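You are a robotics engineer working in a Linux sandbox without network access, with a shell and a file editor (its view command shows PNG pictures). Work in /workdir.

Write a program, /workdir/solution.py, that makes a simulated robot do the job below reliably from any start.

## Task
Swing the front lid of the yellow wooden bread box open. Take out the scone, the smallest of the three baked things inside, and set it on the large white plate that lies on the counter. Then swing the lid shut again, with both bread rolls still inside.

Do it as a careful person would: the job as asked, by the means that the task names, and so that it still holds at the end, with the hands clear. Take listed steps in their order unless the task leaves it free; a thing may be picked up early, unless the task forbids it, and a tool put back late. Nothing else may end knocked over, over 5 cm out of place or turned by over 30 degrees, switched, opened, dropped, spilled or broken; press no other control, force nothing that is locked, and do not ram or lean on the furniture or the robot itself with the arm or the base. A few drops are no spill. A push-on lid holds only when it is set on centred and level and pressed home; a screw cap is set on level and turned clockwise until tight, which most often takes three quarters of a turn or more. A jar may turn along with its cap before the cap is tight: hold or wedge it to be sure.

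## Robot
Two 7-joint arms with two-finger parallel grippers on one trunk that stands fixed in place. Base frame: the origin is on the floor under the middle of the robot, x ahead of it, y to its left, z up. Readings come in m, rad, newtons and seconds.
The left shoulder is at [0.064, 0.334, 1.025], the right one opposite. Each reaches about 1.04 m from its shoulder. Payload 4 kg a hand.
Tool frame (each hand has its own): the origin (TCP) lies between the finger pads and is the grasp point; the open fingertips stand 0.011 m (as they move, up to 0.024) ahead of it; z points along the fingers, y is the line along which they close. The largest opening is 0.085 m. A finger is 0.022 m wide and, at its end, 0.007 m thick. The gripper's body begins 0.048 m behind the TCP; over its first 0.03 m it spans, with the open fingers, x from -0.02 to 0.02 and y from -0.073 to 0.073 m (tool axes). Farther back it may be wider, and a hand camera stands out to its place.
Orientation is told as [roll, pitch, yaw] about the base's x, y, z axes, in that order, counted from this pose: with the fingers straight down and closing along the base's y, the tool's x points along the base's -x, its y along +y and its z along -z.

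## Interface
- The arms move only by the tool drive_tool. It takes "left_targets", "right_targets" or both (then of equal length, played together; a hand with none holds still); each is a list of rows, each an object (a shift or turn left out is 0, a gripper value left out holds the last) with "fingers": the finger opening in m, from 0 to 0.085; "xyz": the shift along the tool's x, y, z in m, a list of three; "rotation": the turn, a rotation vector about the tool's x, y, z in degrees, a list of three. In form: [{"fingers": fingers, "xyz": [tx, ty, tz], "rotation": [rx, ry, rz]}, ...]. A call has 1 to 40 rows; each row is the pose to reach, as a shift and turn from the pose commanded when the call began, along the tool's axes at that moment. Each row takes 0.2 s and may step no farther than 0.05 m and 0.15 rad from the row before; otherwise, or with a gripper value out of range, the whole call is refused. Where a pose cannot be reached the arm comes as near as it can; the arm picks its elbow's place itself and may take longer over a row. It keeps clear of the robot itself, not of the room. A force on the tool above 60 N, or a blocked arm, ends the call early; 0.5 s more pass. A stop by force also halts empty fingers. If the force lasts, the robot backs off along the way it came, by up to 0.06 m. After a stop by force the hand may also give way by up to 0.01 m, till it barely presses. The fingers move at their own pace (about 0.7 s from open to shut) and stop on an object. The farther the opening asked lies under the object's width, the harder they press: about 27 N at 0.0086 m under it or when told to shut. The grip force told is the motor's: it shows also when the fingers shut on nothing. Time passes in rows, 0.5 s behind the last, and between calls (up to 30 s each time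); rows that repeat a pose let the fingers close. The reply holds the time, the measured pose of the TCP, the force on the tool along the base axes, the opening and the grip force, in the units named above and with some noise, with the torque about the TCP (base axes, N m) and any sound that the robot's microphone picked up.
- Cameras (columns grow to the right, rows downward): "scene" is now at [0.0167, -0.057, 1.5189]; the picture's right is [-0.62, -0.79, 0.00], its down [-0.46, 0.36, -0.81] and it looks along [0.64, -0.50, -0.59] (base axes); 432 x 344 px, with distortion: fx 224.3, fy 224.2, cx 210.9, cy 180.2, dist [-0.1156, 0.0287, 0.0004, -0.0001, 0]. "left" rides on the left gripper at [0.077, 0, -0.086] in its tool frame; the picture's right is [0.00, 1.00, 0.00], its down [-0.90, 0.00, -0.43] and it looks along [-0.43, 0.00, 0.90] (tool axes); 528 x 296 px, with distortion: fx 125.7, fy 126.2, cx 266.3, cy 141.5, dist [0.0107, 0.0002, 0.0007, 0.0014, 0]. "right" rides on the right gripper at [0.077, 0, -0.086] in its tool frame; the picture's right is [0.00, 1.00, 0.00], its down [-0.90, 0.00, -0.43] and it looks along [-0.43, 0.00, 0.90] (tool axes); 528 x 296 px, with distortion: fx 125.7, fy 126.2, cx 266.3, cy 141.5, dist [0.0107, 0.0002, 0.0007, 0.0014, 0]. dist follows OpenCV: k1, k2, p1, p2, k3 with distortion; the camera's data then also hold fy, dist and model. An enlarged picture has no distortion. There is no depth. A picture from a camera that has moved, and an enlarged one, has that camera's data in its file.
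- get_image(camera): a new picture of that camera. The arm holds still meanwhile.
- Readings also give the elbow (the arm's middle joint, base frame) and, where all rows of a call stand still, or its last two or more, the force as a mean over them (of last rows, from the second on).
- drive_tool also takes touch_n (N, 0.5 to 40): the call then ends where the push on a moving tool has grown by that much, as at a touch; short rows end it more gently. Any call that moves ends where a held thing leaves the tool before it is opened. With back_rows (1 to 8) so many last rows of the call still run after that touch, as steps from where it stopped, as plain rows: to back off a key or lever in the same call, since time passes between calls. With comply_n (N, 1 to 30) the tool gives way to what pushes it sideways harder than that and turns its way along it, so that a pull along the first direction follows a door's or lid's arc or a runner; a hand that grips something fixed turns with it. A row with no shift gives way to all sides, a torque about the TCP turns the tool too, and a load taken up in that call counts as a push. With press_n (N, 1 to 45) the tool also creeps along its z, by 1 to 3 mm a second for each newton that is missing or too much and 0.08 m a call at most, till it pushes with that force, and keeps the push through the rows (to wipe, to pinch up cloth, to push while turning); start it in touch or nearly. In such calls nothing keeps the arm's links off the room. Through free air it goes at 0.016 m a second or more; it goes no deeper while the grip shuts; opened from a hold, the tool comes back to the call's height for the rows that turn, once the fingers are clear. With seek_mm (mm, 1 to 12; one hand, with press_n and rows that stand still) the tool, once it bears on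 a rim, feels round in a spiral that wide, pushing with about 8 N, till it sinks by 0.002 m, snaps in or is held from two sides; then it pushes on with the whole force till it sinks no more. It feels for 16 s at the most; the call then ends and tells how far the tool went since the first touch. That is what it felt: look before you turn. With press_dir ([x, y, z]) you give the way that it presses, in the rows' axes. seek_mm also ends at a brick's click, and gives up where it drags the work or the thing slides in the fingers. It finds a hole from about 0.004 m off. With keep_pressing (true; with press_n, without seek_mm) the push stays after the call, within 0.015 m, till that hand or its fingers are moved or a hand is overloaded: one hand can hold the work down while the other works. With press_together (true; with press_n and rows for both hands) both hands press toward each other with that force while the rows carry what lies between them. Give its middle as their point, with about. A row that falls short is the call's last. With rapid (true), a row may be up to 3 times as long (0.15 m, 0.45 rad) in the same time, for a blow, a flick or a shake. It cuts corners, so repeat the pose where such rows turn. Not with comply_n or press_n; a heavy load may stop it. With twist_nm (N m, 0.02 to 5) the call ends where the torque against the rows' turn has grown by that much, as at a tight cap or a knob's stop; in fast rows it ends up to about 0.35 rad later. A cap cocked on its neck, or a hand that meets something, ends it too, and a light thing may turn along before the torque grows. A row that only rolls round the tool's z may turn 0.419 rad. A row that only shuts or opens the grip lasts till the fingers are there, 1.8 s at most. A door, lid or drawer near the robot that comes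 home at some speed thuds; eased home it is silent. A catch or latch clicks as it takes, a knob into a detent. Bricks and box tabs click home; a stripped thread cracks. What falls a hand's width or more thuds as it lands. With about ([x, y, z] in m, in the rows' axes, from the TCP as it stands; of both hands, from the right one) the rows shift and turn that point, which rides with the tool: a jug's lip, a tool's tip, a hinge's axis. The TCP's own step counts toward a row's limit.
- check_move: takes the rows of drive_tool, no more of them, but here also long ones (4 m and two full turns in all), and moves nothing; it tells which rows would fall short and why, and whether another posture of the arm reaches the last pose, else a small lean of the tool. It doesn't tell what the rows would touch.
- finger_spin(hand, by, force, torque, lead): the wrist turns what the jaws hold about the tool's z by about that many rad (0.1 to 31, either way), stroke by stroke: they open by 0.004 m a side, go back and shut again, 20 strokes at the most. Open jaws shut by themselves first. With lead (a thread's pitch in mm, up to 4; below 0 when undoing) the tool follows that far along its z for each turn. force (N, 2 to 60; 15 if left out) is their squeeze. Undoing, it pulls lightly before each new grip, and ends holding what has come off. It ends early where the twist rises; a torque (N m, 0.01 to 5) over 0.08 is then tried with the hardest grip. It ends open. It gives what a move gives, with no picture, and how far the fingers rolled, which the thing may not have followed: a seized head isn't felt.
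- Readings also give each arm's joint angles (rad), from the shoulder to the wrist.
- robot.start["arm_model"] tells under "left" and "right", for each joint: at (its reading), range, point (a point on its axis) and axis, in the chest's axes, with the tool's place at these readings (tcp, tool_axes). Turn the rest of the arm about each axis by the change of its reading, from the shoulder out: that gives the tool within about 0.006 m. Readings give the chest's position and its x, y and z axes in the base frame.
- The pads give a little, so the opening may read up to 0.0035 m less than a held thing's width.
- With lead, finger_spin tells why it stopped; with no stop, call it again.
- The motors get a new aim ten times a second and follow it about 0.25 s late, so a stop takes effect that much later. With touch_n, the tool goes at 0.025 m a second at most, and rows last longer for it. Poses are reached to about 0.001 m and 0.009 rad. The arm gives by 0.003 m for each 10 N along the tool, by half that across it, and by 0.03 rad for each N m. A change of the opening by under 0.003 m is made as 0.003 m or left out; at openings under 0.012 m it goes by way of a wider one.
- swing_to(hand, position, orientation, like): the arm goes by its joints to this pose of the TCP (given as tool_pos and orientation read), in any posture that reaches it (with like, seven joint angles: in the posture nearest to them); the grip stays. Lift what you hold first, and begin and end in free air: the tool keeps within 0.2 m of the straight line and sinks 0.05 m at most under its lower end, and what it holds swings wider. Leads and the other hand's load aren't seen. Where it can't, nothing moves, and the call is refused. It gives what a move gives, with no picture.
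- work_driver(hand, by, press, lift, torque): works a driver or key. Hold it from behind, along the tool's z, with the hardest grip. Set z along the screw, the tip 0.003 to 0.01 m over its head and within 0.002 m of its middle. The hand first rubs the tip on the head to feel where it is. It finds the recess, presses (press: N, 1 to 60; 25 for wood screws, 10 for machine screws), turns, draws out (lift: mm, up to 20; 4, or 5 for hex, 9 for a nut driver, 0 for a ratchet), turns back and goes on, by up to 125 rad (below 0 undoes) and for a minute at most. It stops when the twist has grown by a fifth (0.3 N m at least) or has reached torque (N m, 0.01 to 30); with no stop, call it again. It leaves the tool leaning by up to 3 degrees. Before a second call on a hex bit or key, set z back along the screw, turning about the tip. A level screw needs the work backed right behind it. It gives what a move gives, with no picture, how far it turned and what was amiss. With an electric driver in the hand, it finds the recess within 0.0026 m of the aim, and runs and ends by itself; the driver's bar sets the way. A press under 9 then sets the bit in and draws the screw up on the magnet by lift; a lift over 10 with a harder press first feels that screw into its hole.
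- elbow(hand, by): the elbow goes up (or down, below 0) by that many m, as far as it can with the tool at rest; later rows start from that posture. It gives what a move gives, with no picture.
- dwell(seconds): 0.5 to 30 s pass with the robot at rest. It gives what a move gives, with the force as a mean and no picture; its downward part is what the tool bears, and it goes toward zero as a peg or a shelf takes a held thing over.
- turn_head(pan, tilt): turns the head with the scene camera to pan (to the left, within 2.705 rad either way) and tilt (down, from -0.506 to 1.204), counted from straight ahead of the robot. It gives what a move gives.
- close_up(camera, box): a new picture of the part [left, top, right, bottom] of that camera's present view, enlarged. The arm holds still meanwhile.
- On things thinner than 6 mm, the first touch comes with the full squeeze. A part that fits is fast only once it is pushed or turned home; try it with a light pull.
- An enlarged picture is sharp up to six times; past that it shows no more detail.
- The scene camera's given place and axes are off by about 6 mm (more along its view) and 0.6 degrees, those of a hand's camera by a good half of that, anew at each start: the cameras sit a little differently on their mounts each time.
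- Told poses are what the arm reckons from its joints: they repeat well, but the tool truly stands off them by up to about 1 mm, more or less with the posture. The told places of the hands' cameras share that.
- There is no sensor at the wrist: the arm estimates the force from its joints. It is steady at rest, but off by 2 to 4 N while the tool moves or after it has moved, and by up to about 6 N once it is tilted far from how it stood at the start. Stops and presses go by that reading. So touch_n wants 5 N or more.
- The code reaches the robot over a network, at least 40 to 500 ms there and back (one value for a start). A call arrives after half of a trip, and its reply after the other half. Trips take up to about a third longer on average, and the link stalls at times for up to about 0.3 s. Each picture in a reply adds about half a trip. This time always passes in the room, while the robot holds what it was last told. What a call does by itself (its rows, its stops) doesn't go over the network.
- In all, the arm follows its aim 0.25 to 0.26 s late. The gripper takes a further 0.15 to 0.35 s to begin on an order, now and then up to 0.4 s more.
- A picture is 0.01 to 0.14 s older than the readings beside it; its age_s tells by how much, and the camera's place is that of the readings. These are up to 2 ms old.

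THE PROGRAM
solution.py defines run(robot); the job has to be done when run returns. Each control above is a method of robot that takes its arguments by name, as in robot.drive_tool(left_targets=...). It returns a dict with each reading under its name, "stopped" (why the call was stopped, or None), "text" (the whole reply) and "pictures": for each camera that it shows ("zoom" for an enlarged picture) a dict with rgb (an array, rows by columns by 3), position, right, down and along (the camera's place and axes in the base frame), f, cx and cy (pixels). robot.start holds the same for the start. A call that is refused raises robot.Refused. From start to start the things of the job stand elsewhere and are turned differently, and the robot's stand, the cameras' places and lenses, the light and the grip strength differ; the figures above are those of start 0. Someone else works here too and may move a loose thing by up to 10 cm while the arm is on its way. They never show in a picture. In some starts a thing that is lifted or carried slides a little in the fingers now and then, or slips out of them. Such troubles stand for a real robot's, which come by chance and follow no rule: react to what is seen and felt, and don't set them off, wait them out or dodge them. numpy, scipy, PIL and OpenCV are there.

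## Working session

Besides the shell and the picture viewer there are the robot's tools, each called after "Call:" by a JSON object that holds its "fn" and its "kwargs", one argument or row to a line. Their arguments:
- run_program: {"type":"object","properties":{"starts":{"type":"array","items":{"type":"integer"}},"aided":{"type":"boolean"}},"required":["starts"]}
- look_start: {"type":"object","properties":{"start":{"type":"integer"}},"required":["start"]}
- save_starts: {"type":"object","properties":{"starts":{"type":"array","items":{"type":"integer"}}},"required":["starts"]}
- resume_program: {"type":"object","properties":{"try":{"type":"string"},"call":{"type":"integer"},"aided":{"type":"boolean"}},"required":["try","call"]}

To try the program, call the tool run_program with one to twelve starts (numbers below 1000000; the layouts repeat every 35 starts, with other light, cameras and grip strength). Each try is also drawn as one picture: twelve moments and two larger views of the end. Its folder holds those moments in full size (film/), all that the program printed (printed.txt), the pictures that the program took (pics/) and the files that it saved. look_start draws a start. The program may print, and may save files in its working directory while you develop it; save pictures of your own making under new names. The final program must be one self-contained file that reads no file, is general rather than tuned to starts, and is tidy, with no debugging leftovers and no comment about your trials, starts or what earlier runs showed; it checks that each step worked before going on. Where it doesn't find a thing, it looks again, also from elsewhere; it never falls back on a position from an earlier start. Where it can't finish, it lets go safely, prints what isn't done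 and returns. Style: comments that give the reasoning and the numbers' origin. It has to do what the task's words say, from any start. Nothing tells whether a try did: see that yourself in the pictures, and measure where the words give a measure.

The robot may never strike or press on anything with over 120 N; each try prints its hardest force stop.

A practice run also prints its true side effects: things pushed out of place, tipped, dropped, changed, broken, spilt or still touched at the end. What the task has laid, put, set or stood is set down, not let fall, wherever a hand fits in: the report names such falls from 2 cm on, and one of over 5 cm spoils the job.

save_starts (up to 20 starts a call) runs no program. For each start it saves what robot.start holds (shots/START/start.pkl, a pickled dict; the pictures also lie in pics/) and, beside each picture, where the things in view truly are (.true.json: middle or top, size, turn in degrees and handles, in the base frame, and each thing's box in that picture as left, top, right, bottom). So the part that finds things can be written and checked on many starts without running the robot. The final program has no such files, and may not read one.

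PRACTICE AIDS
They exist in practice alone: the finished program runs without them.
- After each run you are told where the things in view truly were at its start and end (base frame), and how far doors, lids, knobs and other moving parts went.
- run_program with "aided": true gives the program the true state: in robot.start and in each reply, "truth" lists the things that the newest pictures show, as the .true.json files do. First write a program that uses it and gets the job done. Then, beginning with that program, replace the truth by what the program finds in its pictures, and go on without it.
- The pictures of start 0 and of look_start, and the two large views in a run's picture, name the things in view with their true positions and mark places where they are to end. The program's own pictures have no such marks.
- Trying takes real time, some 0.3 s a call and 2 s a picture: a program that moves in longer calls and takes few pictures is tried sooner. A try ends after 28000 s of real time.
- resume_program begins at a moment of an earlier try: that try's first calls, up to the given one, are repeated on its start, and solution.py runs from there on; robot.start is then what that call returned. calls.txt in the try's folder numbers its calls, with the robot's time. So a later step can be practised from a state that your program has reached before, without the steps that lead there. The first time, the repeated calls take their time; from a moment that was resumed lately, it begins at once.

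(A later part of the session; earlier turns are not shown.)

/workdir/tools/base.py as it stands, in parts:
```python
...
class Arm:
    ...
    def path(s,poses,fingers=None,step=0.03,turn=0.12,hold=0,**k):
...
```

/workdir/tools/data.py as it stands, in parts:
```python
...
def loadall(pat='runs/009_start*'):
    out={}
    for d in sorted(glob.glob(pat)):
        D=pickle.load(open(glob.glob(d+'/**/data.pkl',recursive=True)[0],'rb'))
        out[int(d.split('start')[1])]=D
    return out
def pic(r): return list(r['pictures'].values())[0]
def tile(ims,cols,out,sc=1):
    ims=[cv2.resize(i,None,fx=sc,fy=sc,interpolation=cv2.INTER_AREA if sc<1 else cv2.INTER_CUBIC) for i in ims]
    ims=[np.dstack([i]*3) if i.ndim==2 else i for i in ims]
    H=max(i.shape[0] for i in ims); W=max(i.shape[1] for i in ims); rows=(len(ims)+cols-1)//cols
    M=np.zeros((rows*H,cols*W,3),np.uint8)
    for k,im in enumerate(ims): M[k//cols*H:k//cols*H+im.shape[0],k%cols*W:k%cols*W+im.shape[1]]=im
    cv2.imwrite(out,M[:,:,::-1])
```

View /workdir/view/a.png

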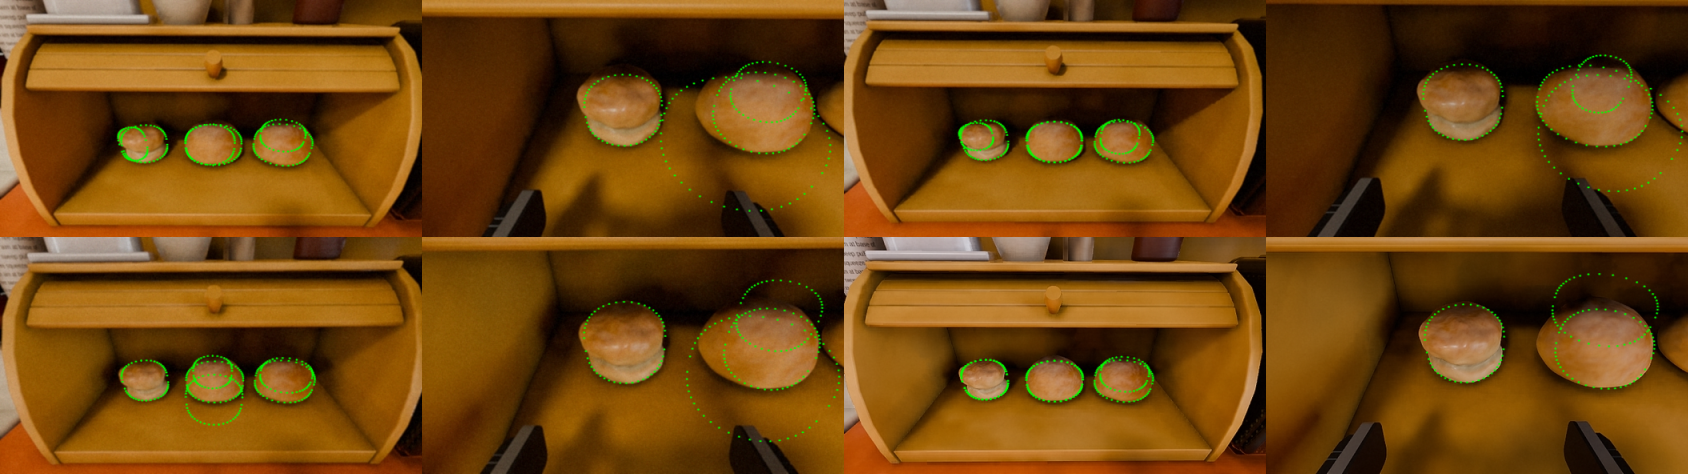

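```bash
cd /workdir && ls && ls runs | tail -30 && cat src/p1.py
```

```text
pics
runs
shots
solution.py
src
start0
tools
view
002_start1
004_start6
005_start6
006_start6
007_start6
008_start6
009_start0
009_start1
009_start12
009_start22
009_start24
009_start5
009_start8
009_start9
import cv2
import numpy as np
from scipy.ndimage import gaussian_filter1d, map_coordinates
from scipy.optimize import least_squares
from scipy.spatial.transform import Rotation

X, Y, Z = np.eye(3)
FINGERS_DOWN = np.diag([-1.0, 1.0, -1.0])

CAMERA_AT = np.array([0.077, 0.0, -0.0865])
CAMERA_AXES = np.array([[0.0, -0.9029, -0.4298], [1.0, 0.0, 0.0], [0.0, -0.4298, 0.9029]])
FOOT_X, FOOT_Z = -0.1562, -0.0205
SIDE_Y, SIDE_R = 0.1991, 0.1591
COUNTER_Z, FLOOR_Z = -0.022, -0.002
LID_R, FIRST_GROOVE, GROOVE_STEP = 0.151, 10.3, 8.1
PAD_TIP, PAD_LOW, PAD_TOP = 0.0084, -0.011, 0.0061
WIDE = 0.085
PLATE_R, PLATE_RIM = 0.115, 0.022


def unit(v):
    return v / np.linalg.norm(v, axis=-1, keepdims=True)


def ramp(value, zero, one):
    return np.clip((value - zero) / (one - zero), 0.0, 1.0)


def turned(axis, degrees):
    return Rotation.from_rotvec(np.radians(degrees) * axis).as_matrix()


def tool_pose(reading, side):
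    turn = Rotation.from_euler("xyz", reading[side + "_orientation"]).as_matrix()
    return np.array(reading[side + "_tool_pos"]), turn @ FINGERS_DOWN


class View:
    def __init__(self, picture, mount=np.zeros(6)):
        self.picture = picture
        told = np.column_stack([picture[k] for k in ("right", "down", "along")])
        self.axes = told @ Rotation.from_rotvec(mount[3:]).as_matrix()
        self.position = picture["position"] + told @ mount[:3]
        self.tool_axes = told @ CAMERA_AXES.T
        self.tool = picture["position"] - self.tool_axes @ CAMERA_AT
        self.rgb = cv2.GaussianBlur(picture["rgb"].astype(np.float32), (0, 0), 0.8)
        self.red, green, self.blue = self.rgb.transpose(2, 0, 1)
        self.hue = (green - self.blue) / np.maximum(self.red - self.blue, 10.0)
        self.pale = self.blue / (self.red + 10.0)

    def project(self, points):
        p = self.picture
        local = (points - self.position) @ self.axes
        depth = np.maximum(local[..., 2], 1e-3)
        x, y = local[..., 0] / depth, local[..., 1] / depth
        if "dist" in p:
            k1, k2, p1, p2, _ = p["dist"]
            r2 = x * x + y * y
            gain = 1 + k1 * r2 + k2 * r2 * r2
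            x, y = (x * gain + 2 * p1 * x * y + p2 * (r2 + 2 * x * x),
                    y * gain + 2 * p2 * x * y + p1 * (r2 + 2 * y * y))
        return np.stack([p["cx"] + p["f"] * x, p["cy"] + p.get("fy", p["f"]) * y], axis=-1)

    def remounted(self, points, mount):
        local = ((points - self.position) @ self.axes - mount[:3]) @ Rotation.from_rotvec(mount[3:]).as_matrix()
        return self.position + local @ self.axes.T

    def at_pixels(self, image, pixels):
        return map_coordinates(image, [pixels[..., 1], pixels[..., 0]], order=1, cval=np.nan)

    def at(self, image, points):
        return self.at_pixels(image, self.project(points))

    def wood(self):
        return ramp(self.hue, 0.40, 0.56) * ramp(self.pale, 0.72, 0.52) * ramp(self.red, 50, 110)

    def hand(self):
        return -np.sqrt(np.maximum(self.red - np.minimum(self.blue, 90), 0) + 10)

    def crust(self):
        return ramp(self.pale, 0.03, 0.35) * ramp(self.pale, 0.80, 0.62) * ramp(self.red, 50, 110)

    def china(self):
        return ramp(self.pale, 0.30, 0.62) * ramp(self.red, 50, 100)

    def counter(self):
        return ramp(self.hue, 0.54, 0.46) * ramp(self.pale, 0.50, 0.30) * ramp(self.red, 30, 60)

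    def outward(self, points, tangents, away):
        normals = unit(np.cross(tangents, points - self.position))
        return normals * np.sign(np.sum(normals * away, axis=-1, keepdims=True))

    def find_edges(self, image, points, normals, reach, least):
        pixels = self.project(points)
        across = unit(normals @ self.axes[:, :2])
        span = reach * self.picture["f"] / ((points - self.position) @ self.axes[:, 2])
        widest = int(np.clip(span.max(), 2, 60)) + 3
        steps = np.arange(-widest, widest + 0.1, 0.5)
        profile = self.at_pixels(image, pixels[:, None] + steps[:, None] * across[:, None])
        fall = np.nan_to_num(-2 * gaussian_filter1d(profile, 1.5, axis=1, order=1, mode="nearest"))
        weighted = fall * ramp(np.abs(steps) / np.maximum(span, 2)[:, None], 1.6, 0.4)
        best = np.clip(weighted.argmax(axis=1), 1, len(steps) - 2)
        before, peak, after = (fall[np.arange(len(best)), best + k] for k in (-1, 0, 1))
        offset = steps[best] + 0.25 * np.clip((after - before) / np.maximum(2 * peak - before - after, 1e-6), -1, 1)
        return pixels + offset[:, None] * across, across, peak > least


def fit_outlines(sights, guess, spread, reaches):
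    guess = np.array(guess, float)
    params = guess
    for reach in reaches:
        found = [view.find_edges(image, *outline(view, params), reach, least) for view, image, least, outline in sights]

        def misses(trial):
            parts = []
            for (view, _, _, outline), (pixels, across, seen) in zip(sights, found):
                points = outline(view, trial)[0]
                per_pixel = (points - view.position) @ view.axes[:, 2] / view.picture["f"]
                parts.append((np.sum((view.project(points) - pixels) * across, axis=1) * per_pixel)[seen])
            return np.concatenate(parts)

        def residuals(trial):
            scaled = misses(trial) / (reach / 4)
            return np.concatenate([np.sign(scaled) * np.sqrt(np.log1p(scaled ** 2)), (trial - guess) / spread])

        params = least_squares(residuals, params, x_scale=spread, max_nfev=15).x
    return params, np.sum(np.abs(misses(params)) < reaches[-1] / 2) / sum(len(f[2]) for f in found)


def pad_outline(view, mount):
    points, tangents, away = [], [], []
    for side in (1, -1):
        y = side * WIDE / 2
        for start, end, out in (([-0.007, y, PAD_TIP], [0.005, y, PAD_TIP], Z),
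                                ([PAD_LOW, y, -0.02], [PAD_LOW, y, 0.003], -X),
                                ([PAD_TOP, y + side * 0.002, 0.011], [PAD_TOP, y + side * 0.007, 0.011], Z)):
            points.append(np.linspace(start, end, 10))
            tangents.append(np.tile(np.subtract(end, start), (10, 1)))
            away.append(np.tile(out, (10, 1)))
    points, tangents, away = (np.vstack(part) @ view.tool_axes.T for part in (points, tangents, away))
    points = view.remounted(view.tool + points, mount)
    return points, view.outward(points, tangents, away)


def rough_mount(view):
    points, normals = pad_outline(view, np.zeros(6))
    steps = np.arange(-0.012, 0.0121, 0.001)
    shifts = np.stack(np.meshgrid(steps, steps, steps), axis=-1).reshape(-1, 3)
    moved = points - (shifts @ view.axes.T)[:, None]
    dark = view.hand()
    contrast = np.nan_to_num(view.at(dark, moved - 0.001 * normals) - view.at(dark, moved + 0.001 * normals))
    return np.concatenate([shifts[np.minimum(contrast, 4).mean(axis=1).argmax()], np.zeros(3)])


class Box:
    def __init__(self, params):
        self.params = np.array(params, float)
        self.hinge, self.yaw = self.params[:3], self.params[3]
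        self.axes = turned(Z, self.yaw)
        self.counter = self.hinge[2] + COUNTER_Z
        self.floor = self.hinge[2] + FLOOR_Z

    def world(self, local):
        return self.hinge + np.asarray(local) @ self.axes.T

    def local(self, points):
        return (points - self.hinge) @ self.axes


def on_arc(radius, degrees, y):
    angle = np.radians(degrees)
    return np.stack(np.broadcast_arrays(-radius * np.cos(angle), y, radius * np.sin(angle)), axis=-1)


def box_outline(view, params, mount=np.zeros(6)):
    box = Box(params)
    angles = np.linspace(-2, 60, 24)
    foot = np.linspace([FOOT_X, -0.18, FOOT_Z], [FOOT_X, 0.18, FOOT_Z], 36)
    points = np.vstack([foot, on_arc(SIDE_R, angles, SIDE_Y), on_arc(SIDE_R, angles, -SIDE_Y)])
    tangents = np.vstack([np.tile(Y, (36, 1))] + [on_arc(1.0, angles + 90, 0.0)] * 2)
    away = np.vstack([np.tile(-X - Z, (36, 1)), np.tile(Y, (24, 1)), np.tile(-Y, (24, 1))])
    points = view.remounted(box.world(points), mount)
    return points, view.outward(points, tangents @ box.axes.T, away @ box.axes.T)


BOX_SPREAD = [0.03, 0.03, 0.03, 5.0]


def refine_box(box, view, reaches):
    params, share = fit_outlines([(view, view.wood(), 0.08, box_outline)], box.params, np.array(BOX_SPREAD), reaches)
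    return Box(params), share


def search_box(view):
    wood = cv2.GaussianBlur(view.wood(), (0, 0), 1.5)
    angles = np.linspace(0, 60, 5)
    inner = np.vstack([on_arc(LID_R, angles, y) for y in np.linspace(-0.18, 0.18, 5)])
    outer = [np.linspace([FOOT_X - 0.02, -0.19, FOOT_Z], [FOOT_X - 0.02, 0.19, FOOT_Z], 5),
             on_arc(SIDE_R, angles, SIDE_Y + 0.025), on_arc(SIDE_R, angles, -SIDE_Y - 0.025)]
    grid = np.meshgrid(np.arange(0.7, 1.16, 0.02), np.arange(-0.8, 0.2, 0.015), np.arange(0.78, 1.08, 0.02))
    hinges = np.stack(grid, axis=-1).reshape(-1, 1, 3)
    found = []
    for yaw in range(-30, 31, 10):
        def woodenness(points, unseen):
            return np.nan_to_num(view.at(wood, hinges + points @ turned(Z, yaw).T), nan=unseen).mean(axis=1)
        score = woodenness(inner, 0) - np.mean([woodenness(points, 0.5) for points in outer], axis=0)
        for index in np.argsort(-score)[:2]:
            if score[index] > 0.6:
                found.append(refine_box(Box([*hinges[index, 0], yaw]), view, (0.03, 0.015, 0.008)))
    box, share = max(found, key=lambda fit: fit[1], default=(None, 0))
    return box if share > 0.6 else None


def calibrate(box, box_pictures, pad_picture):
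    pads = View(pad_picture)
    mount = rough_mount(pads)
    box = refine_box(box, View(pad_picture, mount), (0.02, 0.01, 0.005))[0]
    sights = [(pads, pads.hand(), 0.4, lambda view, p: pad_outline(view, p[4:]))]
    for view in map(View, box_pictures):
        sights.append((view, view.wood(), 0.08, lambda view, p: box_outline(view, p[:4], p[4:])))
    spread = np.array(BOX_SPREAD + [0.003] * 3 + [0.0025] * 3)
    params, share = fit_outlines(sights, np.concatenate([box.params, mount]), spread, (0.004, 0.003, 0.002))
    return Box(params[:4]), params[4:], share


def lid_profile(box, view):
    angles = np.arange(-6, 72, 0.1)
    across = np.concatenate([np.linspace(0.025, 0.16, 30), -np.linspace(0.025, 0.16, 30)])
    light = np.log(view.at(view.red, box.world(on_arc(LID_R, angles[:, None], across))) + 20)
    groove = np.nan_to_num(np.minimum(np.roll(light, 12, axis=0), np.roll(light, -12, axis=0)) - light)
    return angles, np.maximum(groove, 0).mean(axis=1), np.nan_to_num(light).mean(axis=1)


def bun_outline(view, params, ground):
    x, y, radius, height = params
    centre = np.array([x, y, ground + height / 2])
    distance = np.linalg.norm(centre - view.position)
    sight = (centre - view.position) / distance
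    side = unit(np.cross(sight, Z))
    turn = np.linspace(0, 2 * np.pi, 48, endpoint=False)[:, None]
    around = np.cos(turn) * side + np.sin(turn) * np.cross(side, sight)
    extent = np.full((48, 1), radius)
    for _ in range(3):
        lean = np.minimum(extent / distance, 0.9)
        normals = around * np.sqrt(1 - lean ** 2) - sight * lean
        flat, up = np.linalg.norm(normals[:, :2], axis=1, keepdims=True) + 1e-9, np.abs(normals[:, 2:]) + 1e-9
        extent = ((abs(radius) * flat) ** BLUNT + (abs(height) / 2 * up) ** BLUNT) ** (1 / BLUNT)
    level = normals * [1, 1, 0] / flat * abs(radius) * (abs(radius) * flat / extent) ** (BLUNT - 1)
    rise = Z * np.sign(normals[:, 2:]) * abs(height) / 2 * (abs(height) / 2 * up / extent) ** (BLUNT - 1)
    return centre + level + rise, normals


BLUNT = 1.5


def fit_bun(view, guess, ground, on_china=False):
    image = view.red - 2 * view.blue if on_china else view.blue + 0.6 * view.red
    params, share = fit_outlines([(view, image, 2.0, lambda v, p: bun_outline(v, p, ground))],
                                 guess, np.array([0.02, 0.02, 0.008, 0.004]), (0.014, 0.008, 0.005))
    return params, share


def search_buns(view, places, ground, on_china=False, most=6):
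    crust = view.crust()
    centres = np.column_stack([places, np.full(len(places), ground + 0.025)])
    sight = unit(centres - view.position)
    side = unit(np.cross(sight, Z))
    turn = np.linspace(0, 2 * np.pi, 12, endpoint=False)[:, None, None]
    around = np.cos(turn) * side + np.sin(turn) * np.cross(side, sight)
    inner = np.mean([view.at(crust, centres + r * around) for r in (0.008, 0.016, 0.022)], axis=(0, 1))
    score = np.nan_to_num(inner - np.nan_to_num(view.at(crust, centres + 0.05 * around), nan=0.3).mean(axis=0))
    found = []
    for _ in range(most):
        best = score.argmax()
        if score[best] < 0.15:
            break
        params, share = fit_bun(view, [*places[best], 0.038, 0.05], ground, on_china)
        found.append((params, share, score[best]))
        score[np.linalg.norm(places - places[best], axis=1) < 0.06] = 0
    return found
```

```bash
cd /workdir && cat tools/base.py && cat tools/e5.py && cat tools/cal.py && cat tools/data.py
```

```text
import numpy as np, cv2
from scipy.spatial.transform import Rotation as Rot
np.set_printoptions(precision=4,suppress=True,linewidth=160)
DOWN=np.diag([-1.,1.,-1.])
def ahead(pitch,yaw=0,roll=0):
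    a=np.radians(pitch)
    z=np.array([np.cos(a),0,-np.sin(a)]); x=np.array([np.sin(a),0,np.cos(a)])
    return Rot.from_euler('z',yaw,degrees=True).as_matrix()@np.c_[x,np.cross(z,x),z]@Rot.from_euler('z',roll,degrees=True).as_matrix()
def to_rpy(R): return Rot.from_matrix(R@DOWN.T).as_euler('xyz').tolist()
def from_rpy(o): return Rot.from_euler('xyz',o).as_matrix()@DOWN
class Arm:
    def __init__(s,robot,hand='right'):
        s.robot=robot; s.hand=hand; s.last=robot.start; s.sync()
    def pose(s): return np.array(s.last[s.hand+'_tool_pos']),from_rpy(s.last[s.hand+'_orientation'])
    def sync(s): s.p,s.R=s.pose()
    def call(s,name,**k):
        r=getattr(s.robot,name)(**k)
        if s.hand+'_tool_pos' in r: s.last=r
        return r
    def show(s,tag=''):
        r=s.last;h=s.hand
        p,R=s.pose()
        lid=[t['now'] for t in r.get('truth',[]) if t['name']=='bread box lid']
        print(tag,'t',r['time_s'],p,'err',(p-s.p)*1000,Rot.from_matrix(R@s.R.T).as_rotvec(degrees=True).round(1),'F',r[h+'_force'],'M',r[h+'_moment'],'w',r[h+'_grip_width'],r[h+'_gripper_force'],'q',r[h+'_joint angles'],r['stopped'],lid,[l for l in r['text'].split('\n') if not l.startswith(('left_','right_','right joints','left joints','stopped','chest','head','time_s'))])
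    def path(s,poses,fingers=None,step=0.03,turn=0.12,hold=0,**k):
        pts=[]; p0,R0=s.p,s.R
        for p,R in poses:
            p=np.array(p,float); rv=Rot.from_matrix(R0.T@R).as_rotvec()
            n=max(1,int(np.ceil(max(np.linalg.norm(p-p0)/step,np.linalg.norm(rv)/turn)-1e-6)))
            pts+=[(p0+(p-p0)*i/n,R0@Rot.from_rotvec(rv*i/n).as_matrix()) for i in range(1,n+1)]
            p0,R0=p,R
        pts+=[pts[-1]]*hold
        for i in range(0,len(pts),40):
            rows=[]
            for p,R in pts[i:i+40]:
                row={'xyz':(s.R.T@(p-s.p)).tolist(),'rotation':Rot.from_matrix(s.R.T@R).as_rotvec(degrees=True).tolist()}
                if fingers is not None: row['fingers']=float(fingers)
                rows.append(row)
            r=s.call('drive_tool',**{s.hand+'_targets':rows},**k)
            if r['stopped']: s.sync(); return r
            s.p,s.R=p,R
        return r
    def move(s,p,R=None,**k): return s.path([(p,s.R if R is None else R)],**k)
    def swing(s,p,R,like=None):
        k={} if like is None else {'like':list(like)}
        r=s.call('swing_to',hand=s.hand,position=list(map(float,p)),orientation=to_rpy(R),**k)
        s.p,s.R=np.array(p,float),R
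        return r
def truth(r,name):
    for t in r.get('truth',[]):
        if t['name']==name: return t
def proj(p,P):
    d=np.array(P)-p['position']
    x,y=d@p['right']/(d@p['along']),d@p['down']/(d@p['along'])
    if 'dist' in p:
        r2=x*x+y*y; k=1+p['dist'][0]*r2+p['dist'][1]*r2*r2; x,y=x*k,y*k
    return p['cx']+p['f']*x,p['cy']+p['f']*y
def zoom_at(robot,cam,pic,P,hw):
    u,v=proj(pic,P); H,W=pic['rgb'].shape[:2]; hh=hw*H/W
    u=np.clip(u,hw,W-hw); v=np.clip(v,hh,H-hh)
    return robot.close_up(camera=cam,box=[int(u-hw),int(v-hh),int(u+hw),int(v+hh)])
def open_aided(robot,A):
    knob=np.array(truth(robot.start,'bread box lid')['handles'][0]); piv=np.array(truth(robot.start,'bread box lid')['pivot'])
    def pose(a,back=0.015):
        k=piv+Rot.from_euler('y',a,degrees=True).apply(knob-piv)
        R=ahead(28+a*0.25)
        return k-back*R[:,2],R
    A.path([pose(0,0.04),pose(0)],fingers=0.04,step=0.02)
    A.move(*pose(0),fingers=0.01,hold=3); A.show('grip')
    A.path([pose(a) for a in np.arange(2.5,50.1,2.5)]); A.show('opened')
    A.move(A.p,fingers=0.04,hold=2)
    A.move(*pose(50,0.07))
    return knob
import pickle
def run(robot):
    D={}
    A=Arm(robot); L=Arm(robot,'left')
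    L.move([0.36,0.33,1.25],step=0.04)
    A.swing([0.50,-0.33,1.18],ahead(35),like=[-0.2,0.1,-0.5,2.0,1.5,0.4,-1.6]); A.show('swing')
    y=truth(robot.start,'bread box lid')['handles'][0][1]
    def keep(n,r): D[n]=r; return r
    keep('head0',robot.get_image(camera='scene'))
    keep('ready',robot.get_image(camera='right'))
    A.move([0.70,y,1.03],ahead(22))
    r=keep('far',robot.get_image(camera='right'))
    keep('farz',robot.close_up(camera='right',box=[116,10,416,200]))
    A.move([0.775,y,0.975],ahead(28),fingers=0.04)
    r=keep('near',robot.get_image(camera='right'))
    keep('nearz',robot.close_up(camera='right',box=[176,100,356,220]))
    open_aided(robot,A)
    A.move([0.72,y,1.0],ahead(18),fingers=0.085); A.show('look')
    r=keep('in',robot.get_image(camera='right'))
    keep('inz',robot.close_up(camera='right',box=[136,10,396,160]))
    s=truth(r,'scone')
    print([(t['name'],t['centre'],t.get('size'),t.get('yaw')) for t in r['truth'] if t['name'] in('scone','bread roll','bread box','supper plate')])
    A.move([0.85,y+0.9*(s['centre'][1]-y),0.975],ahead(17))
    r=keep('in2',robot.get_image(camera='right'))
    keep('in2z',robot.close_up(camera='right',box=[166,70,366,190]))
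    keep('head1',robot.get_image(camera='scene'))
    pickle.dump(D,open('data.pkl','wb'))
import sys,time; sys.path[:0]=['tools','src']
from data import *
from p1 import *
np.set_printoptions(precision=1,suppress=True,linewidth=160)
A=loadall()
def T(r,n): return [t for t in r['truth'] if t['name']==n][0]
def draw(v,P,col=(0,255,0),im=None):
    im=v.picture['rgb'].copy() if im is None else im
    for u in v.project(P): cv2.circle(im,tuple((u*16).round().astype(int)),10,col,-1,cv2.LINE_AA,4)
    return im
if __name__=='__main__':
  ims=[];C={}
  for s,D in A.items():
    o=np.array(T(D['ready'],'bread box lid')['pivot']); t=time.time()
    b0=search_box(View(pic(D['ready']))); t1=time.time()
    b,m,q=calibrate(b0,[pic(D[n]) for n in ('ready','farz','near')],pic(D['farz'])); C[s]=(b,m)
    print(s,(b0.hinge-o)*1000,round(b0.yaw,1),'|',(b.hinge-o)*1000,round(b.yaw,2),m[:3]*1000,np.degrees(m[3:]).round(2).tolist(),round(q,2),round(t1-t,1),round(time.time()-t1,1))
    g=np.stack(np.meshgrid(np.arange(-.13,.05,.005),np.arange(-.155,.156,.005),[0]),-1).reshape(-1,3); pl=b.world(g)[:,:2]
    sc=np.array(T(D['in'],'scone')['centre'])+b.hinge-o
    for n in ('inz','in2z'):
        v=View(pic(D[n]),m); f=search_buns(v,pl,b.floor); im=None
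        print('    ',n,' '.join(f"{(p-[sc[0],sc[1],0,0])*1000}{q:.2f},{k:.2f}" for p,q,k in f))
        for p,q,k in f: im=draw(v,bun_outline(v,p,b.floor)[0],im=im)
        ims.append(im)
  pickle.dump(C,open('tools/C.pkl','wb'))
  tile(ims[:8],4,'view/a.png',0.8)
import pickle,glob,numpy as np,cv2
def loadall(pat='runs/009_start*'):
    out={}
    for d in sorted(glob.glob(pat)):
        D=pickle.load(open(glob.glob(d+'/**/data.pkl',recursive=True)[0],'rb'))
        out[int(d.split('start')[1])]=D
    return out
def pic(r): return list(r['pictures'].values())[0]
def tile(ims,cols,out,sc=1):
    ims=[cv2.resize(i,None,fx=sc,fy=sc,interpolation=cv2.INTER_AREA if sc<1 else cv2.INTER_CUBIC) for i in ims]
    ims=[np.dstack([i]*3) if i.ndim==2 else i for i in ims]
    H=max(i.shape[0] for i in ims); W=max(i.shape[1] for i in ims); rows=(len(ims)+cols-1)//cols
    M=np.zeros((rows*H,cols*W,3),np.uint8)
    for k,im in enumerate(ims): M[k//cols*H:k//cols*H+im.shape[0],k%cols*W:k%cols*W+im.shape[1]]=im
    cv2.imwrite(out,M[:,:,::-1])
```

View /workdir/start0/pics/000_scene.png

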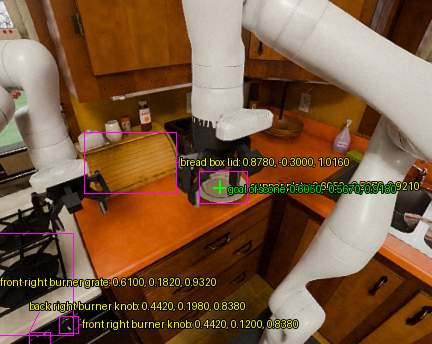

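```bash
cd /workdir && python -c "
import sys; sys.path[:0]=['tools','src']
from data import *
A=loadall()
D=A[9]
tile([cv2.resize(pic(D[n])['rgb'],(528,296)) for n in ('head0','ready','far','farz','near','nearz','in','inz','in2','in2z','head1')],3,'view/a.png')
for n in D: print(n,pic(D[n])['rgb'].shape, list(pic(D[n]).keys()))
print(D['in']['truth'])
"; nproc
```

```text
head0 (344, 432, 3) ['position', 'right', 'down', 'along', 'f', 'cx', 'cy', 'fy', 'dist', 'model', 'age_s', 'rgb']
ready (296, 528, 3) ['position', 'right', 'down', 'along', 'f', 'cx', 'cy', 'fy', 'dist', 'model', 'age_s', 'rgb']
far (296, 528, 3) ['position', 'right', 'down', 'along', 'f', 'cx', 'cy', 'fy', 'dist', 'model', 'age_s', 'rgb']
farz (296, 528, 3) ['position', 'right', 'down', 'along', 'f', 'cx', 'cy', 'age_s', 'rgb']
near (296, 528, 3) ['position', 'right', 'down', 'along', 'f', 'cx', 'cy', 'fy', 'dist', 'model', 'age_s', 'rgb']
nearz (296, 528, 3) ['position', 'right', 'down', 'along', 'f', 'cx', 'cy', 'age_s', 'rgb']
in (296, 528, 3) ['position', 'right', 'down', 'along', 'f', 'cx', 'cy', 'fy', 'dist', 'model', 'age_s', 'rgb']
inz (296, 528, 3) ['position', 'right', 'down', 'along', 'f', 'cx', 'cy', 'age_s', 'rgb']
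in2 (296, 528, 3) ['position', 'right', 'down', 'along', 'f', 'cx', 'cy', 'fy', 'dist', 'model', 'age_s', 'rgb']
in2z (296, 528, 3) ['position', 'right', 'down', 'along', 'f', 'cx', 'cy', 'age_s', 'rgb']
head1 (344, 432, 3) ['position', 'right', 'down', 'along', 'f', 'cx', 'cy', 'fy', 'dist', 'model', 'age_s', 'rgb']
[{'name': 'bread box lid', 'centre': [0.98, -0.25, 1.068], 'handles': [[0.895, -0.25, 1.068]], 'moves': 'turns', 'axis': [0.0, 1.0, 0.0], 'pivot': [0.985, -0.25, 0.932], 'now': 50.0, 'shut_open': [0.0, 50.0]}, {'name': 'scone', 'centre': [0.97, -0.14, 0.954], 'size': [0.069, 0.068, 0.048], 'yaw': -90.0, 'tilt': 0, 'foot_top_z': [0.93, 0.978]}, {'name': 'supper plate', 'centre': [0.605, -0.483, 0.921], 'size': [0.23, 0.23, 0.022], 'yaw': -19.0, 'tilt': 0, 'foot_top_z': [0.91, 0.932]}, {'name': 'bread roll', 'centre': [0.97, -0.251, 0.953], 'corners': [[1.006, -0.276, 0.948], [0.996, -0.213, 0.947], [0.935, -0.226, 0.942], [0.945, -0.289, 0.946]], 'top_z': 0.984}, {'name': 'bread box', 'centre': [0.949, -0.25, 1.001], 'size': [0.4, 0.245, 0.181], 'yaw': -90.0, 'tilt': 0, 'foot_top_z': [0.91, 1.091]}, {'name': 'bread roll', 'centre': [0.97, -0.361, 0.953], 'corners': [[1.014, -0.349, 0.947], [0.959, -0.319, 0.942], [0.926, -0.374, 0.946], [0.981, -0.404, 0.948]], 'top_z': 0.984}, {'name': 'corner chest top drawer', 'centre': [0.685, -0.399, 0.752], 'handles': [[0.445, -0.399, 0.772]], 'moves': 'slides', 'axis': [-1.0, 0.0, 0.0], 'now': 0.0, 'shut_open': [0.0, 0.4]}, {'name': 'creamer', 'centre': [0.985, -0.215, 1.131], 'size': [0.07, 0.068, 0.08], 'yaw': -90.0, 'tilt': 0, 'foot_top_z': [1.091, 1.171]}, {'name': 'toothpick jar', 'centre': [1.0, -0.28, 1.134], 'size': [0.04, 0.04, 0.086], 'yaw': -90.0, 'tilt': 0, 'foot_top_z': [1.091, 1.177]}, {'name': 'butter dish',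 'centre': [0.99, -0.117, 1.095], 'size': [0.125, 0.075, 0.008], 'yaw': -86.0, 'tilt': 0, 'foot_top_z': [1.091, 1.099]}, {'name': 'left cancel key', 'centre': [0.821, -0.555, 0.955], 'handles': [[0.818, -0.555, 0.955]], 'moves': 'slides', 'axis': [1.0, 0.0, 0.0], 'now': -0.0, 'shut_open': [0.0, 0.003]}, {'name': 'cabinet light switch', 'centre': [0.802, -0.23, 1.313], 'handles': [[0.799, -0.23, 1.313]], 'moves': 'slides', 'axis': [0.0, -1.0, 0.0], 'now': 0.0, 'shut_open': [0.0, 0.014]}, {'name': 'butter dish cover', 'centre': [0.99, -0.117, 1.131], 'size': [0.1, 0.062, 0.064], 'yaw': -86.0, 'tilt': 0, 'foot_top_z': [1.099, 1.163]}, {'name': 'honey bottle', 'centre': [0.99, -0.37, 1.163], 'size': [0.054, 0.04, 0.145], 'yaw': -90.0, 'tilt': 0, 'foot_top_z': [1.091, 1.236]}, {'name': 'left toaster lever', 'centre': [0.886, -0.546, 1.046], 'handles': [[0.808, -0.546, 1.072]], 'moves': 'slides', 'axis': [0.0, 0.0, -1.0], 'now': -0.0, 'shut_open': [0.0, 0.066]}, {'name': 'toast shade dial', 'centre': [0.815, -0.605, 0.96], 'handles': [[0.806, -0.605, 0.96]], 'moves': 'turns', 'axis': [1.0, 0.0, 0.0], 'pivot': [0.824, -0.605, 0.96], 'now': 0.0, 'shut_open': [0.0, 240.0]}]
2
```

View /workdir/view/a.png

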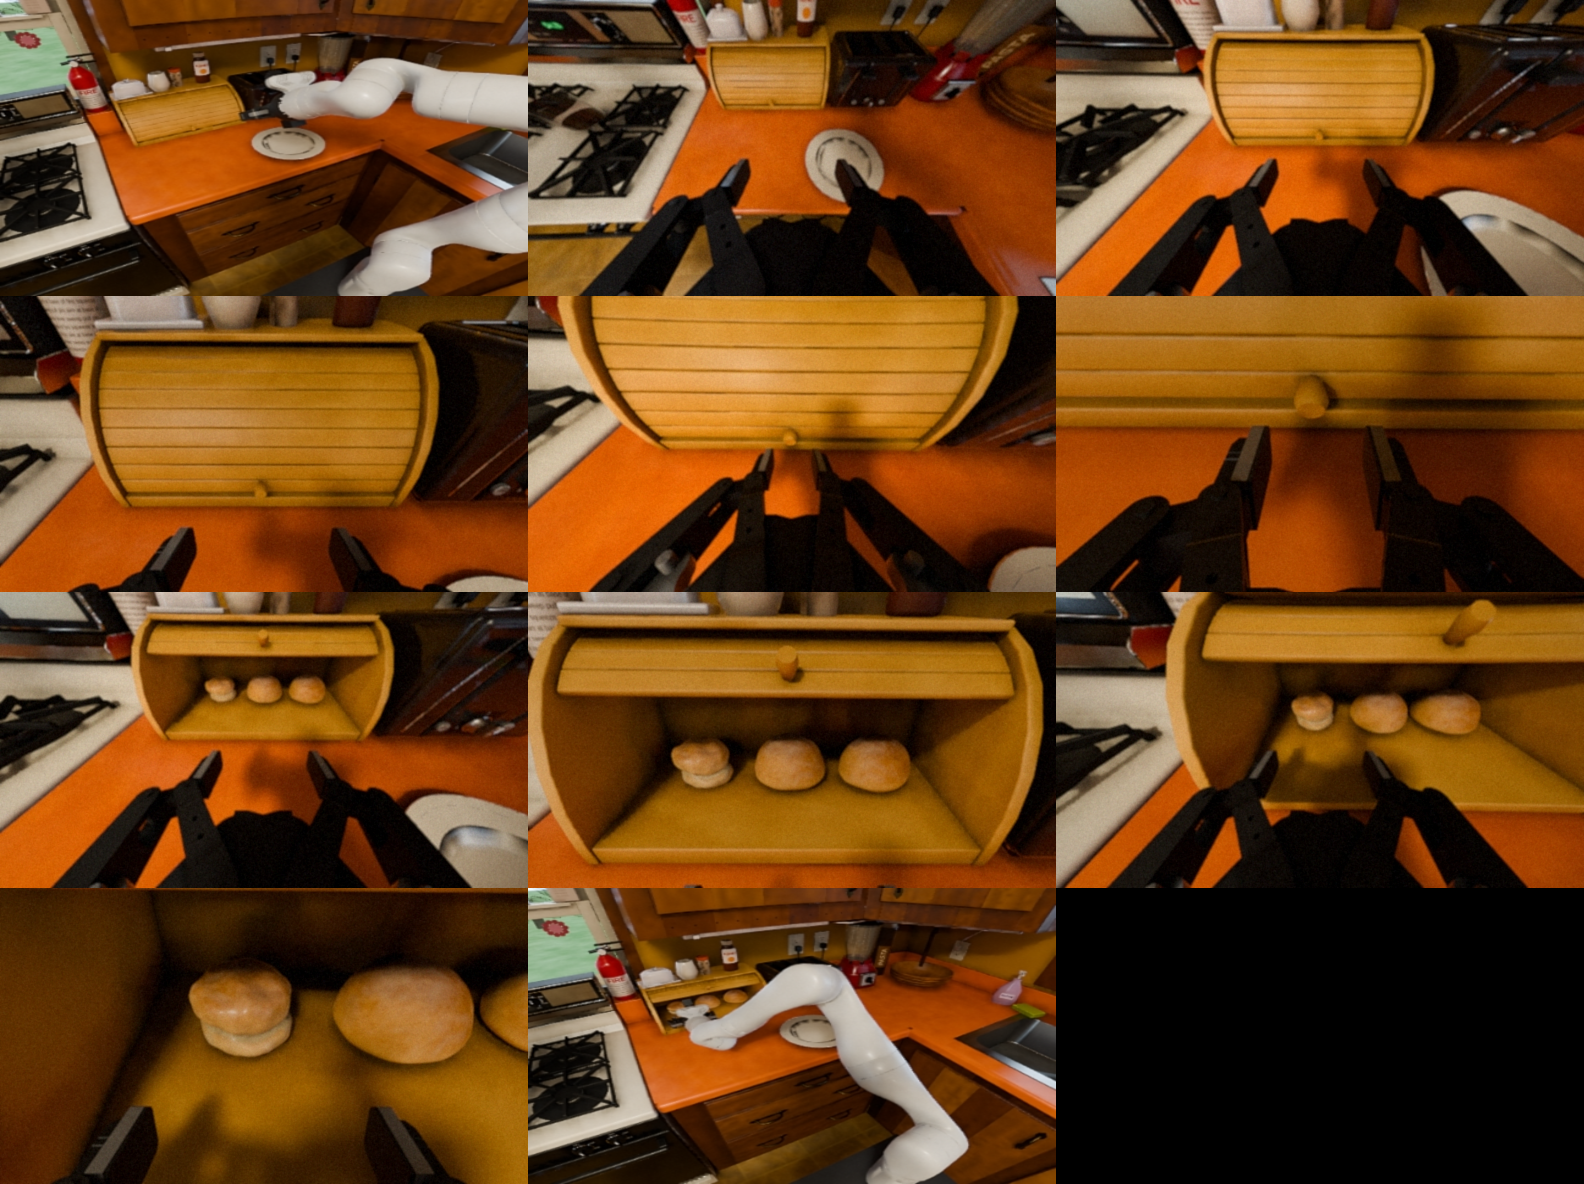

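```bash
cd /workdir && time python tools/cal.py
```

```text
0 [-3.8 -3.9  3. ] -1.9 | [-0.2 -2.2  0.3] 0.15 [ 0.2 -1.2  1.9] [-0.14, 0.14, -0.29] 0.88 0.8 0.4
     inz [  -8.7 -105.4   38.2   46.5]0.85,0.94 [  -5.4 -219.1   44.    45.2]0.96,0.87 [-6.4 -2.3 34.  45. ]0.71,0.85 [  -4.3 -110.3   44.3   43.1]0.98,0.41 [  34.2 -230.6   37.1   39.3]0.60,0.40 [-11.4  14.5  19.8  47.1]0.75,0.31
     in2z [ -12.9 -111.1   35.3   48.9]0.85,0.91 [-8.1 -1.2 31.3 44.7]0.79,0.81 [  21.8 -130.5   29.7   43.1]0.40,0.22 [-47.5 -81.1  52.1  56.6]0.40,0.18
1 [1.8 4.5 6.4] -0.3 | [-1.   0.9 -0.1] 0.09 [1.9 4.7 2.1] [-0.12, 0.3, -0.11] 0.86 0.8 0.4
     inz [  -5.3 -110.8   43.9   43.3]0.92,0.94 [-7.9 -2.7 34.2 49.2]0.73,0.91 [  -7.2 -219.3   43.6   44.8]0.98,0.79 [  -7.9 -111.1   42.    45.2]0.71,0.46 [   9.8 -218.    30.1   44.6]0.77,0.38 [19.  20.4 26.1 36.1]0.69,0.36
     in2z [  -5.  -109.1   43.9   41.8]0.88,0.89 [-9.5 -2.4 31.7 49.6]0.73,0.87 [-49.9 -99.7  42.2  58. ]0.35,0.21 [  20.9 -125.6   22.5   46.6]0.54,0.19
12 [-2.2 -6.6  4.7] 0.0 | [ 0.6 -1.  -0.5] 0.53 [-1.1  0.9  5.4] [0.11, -0.23, -0.36] 0.85 0.8 0.3
     inz [-10.6  -3.3  33.4  49.9]0.77,0.92 [  -5.1 -110.1   44.4   43.8]0.92,0.90 [  -4.7 -218.7   44.2   45.8]0.94,0.65 [ -66.9 -109.2   37.4   51.4]0.27,0.36 [  30.5 -106.5   32.9   42.7]0.54,0.32 [  24.3 -229.9   41.7   39.6]0.65,0.29
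     in2z [-9.8 -0.9 31.5 54. ]0.88,0.86 [ -16.2 -112.4   31.3   52. ]0.85,0.80 [-51.3 -88.2  43.3  60.2]0.35,0.32 [  34.3 -138.9   32.9   54.2]0.33,0.15
22 [0.8 7.6 1.1] 0.6 | [-0.7  1.6 -1.2] -0.1 [1.9 1.7 2.5] [-0.07, 0.11, 0.54] 0.86 0.8 0.4
     inz [  -5.4 -111.9   44.4   43. ]0.92,0.98 [-8.2 -3.8 33.6 49.7]0.75,0.97 [  -8.9 -219.3   43.4   45.5]0.92,0.86 [-7.8 -3.5 33.8 49.5]0.75,0.42 [  19.1 -228.9   38.9   41.2]0.71,0.38 [  -5.4 -112.    44.3   43.3]0.94,0.37
     in2z [-10.4  -3.5  31.4  52.1]0.83,0.98 [ -15.  -112.9   34.6   48.1]0.83,0.94 [  50.3 -136.5   46.3   49.8]0.21,0.21
24 [ 6.6  0.4 -0.1] -1.5 | [ 0.3  1.6 -4. ] 0.2 [0.8 4.5 0.4] [-0.48, 0.01, -0.02] 0.84 0.8 0.4
     inz [  -5.7 -111.1   44.3   42.7]0.92,0.98 [-10.2  -4.2  33.   50.1]0.83,0.90 [  -7.8 -218.8   43.7   45.4]0.94,0.80 [  -8.5 -218.6   43.5   45.9]0.94,0.38 [-52.8 -19.4  27.3  51.1]0.44,0.34 [  33.8 -113.6   34.1   38.1]0.65,0.32
     in2z [ -15.5 -113.7   31.9   50.9]0.81,0.96 [-8.1 -2.2 31.9 51.3]0.77,0.93 [-45.8 -97.5  39.5  57.8]0.42,0.33 [24.5 -5.5 21.7 40.5]0.62,0.21 [  17.5 -131.1   26.    43.5]0.52,0.18
5 [-3.4  1.   6.6] -0.5 | [-0.7  0.1 -0.8] -0.07 [ 1.  -0.3  6.5] [-0.17, 0.11, -0.11] 0.89 0.7 0.3
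     inz [  -8.3 -107.6   39.7   45.8]0.75,0.97 [  -7.2 -219.4   43.5   44.9]0.98,0.92 [-7.5 -2.7 34.1 49.5]0.75,0.89 [  -5.8 -111.2   44.    43.5]0.98,0.40 [-75.7 -19.8  40.6  44.9]0.42,0.34 [  35.7 -223.4   35.7   46.7]0.33,0.32
     in2z [  -5.1 -109.4   43.7   43.2]0.81,0.94 [-8.7 -2.6 31.5 46.6]0.75,0.93 [  38.6 -128.3   30.7   49. ]0.31,0.20
8 [ 4.1 -6.4  6.1] -1.0 | [ 1.1 -3.3  1.8] -0.26 [-2.1  2.5  2.5] [-0.32, 0.04, -0.12] 0.89 0.8 0.4
     inz [  -6.1 -110.7   44.1   43.7]0.96,0.96 [-7.6 -2.2 34.1 49.4]0.73,0.94 [  -8.1 -218.8   43.7   44.9]0.94,0.88 [-4.4 -0.  35.  47.9]0.73,0.42 [  11.7 -218.1   31.5   44.4]0.69,0.41 [  29.4 -102.5   31.2   37.2]0.71,0.35
     in2z [-10.1  -0.8  31.3  53.2]0.81,0.93 [  -6.  -107.9   43.7   43.4]0.83,0.92 [  19.1 -126.1   23.2   44.8]0.69,0.20 [-49.1 -90.4  42.4  55.2]0.33,0.20
9 [6.4 2.3 4.5] -0.2 | [ 8.7 -4.9 -5.3] -0.08 [ 1.7  4.7 -5.4] [-0.21, 0.23, 0.03] 0.62 0.8 0.5
     inz [ 4.8 13.9 36.2 52.4]0.71,0.92 [   5.5 -101.6   46.7   46.7]1.00,0.87 [   3.2 -215.9   46.3   48.1]0.96,0.71 [  2.  -96.7  40.5  50.3]0.88,0.57 [   3.  -215.8   46.3   48.2]0.94,0.48 [ 2.6 19.6 32.3 51.2]0.67,0.36
     in2z [-4.4  7.  34.2 50.4]0.77,0.86 [  -5.7 -107.3   43.2   47.8]0.85,0.84 [-57.  -84.1  37.   53.9]0.40,0.30 [  48.  -133.2   34.2   50.3]0.35,0.26
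real	0m12.436s
user	0m11.808s
sys	0m0.773s
```

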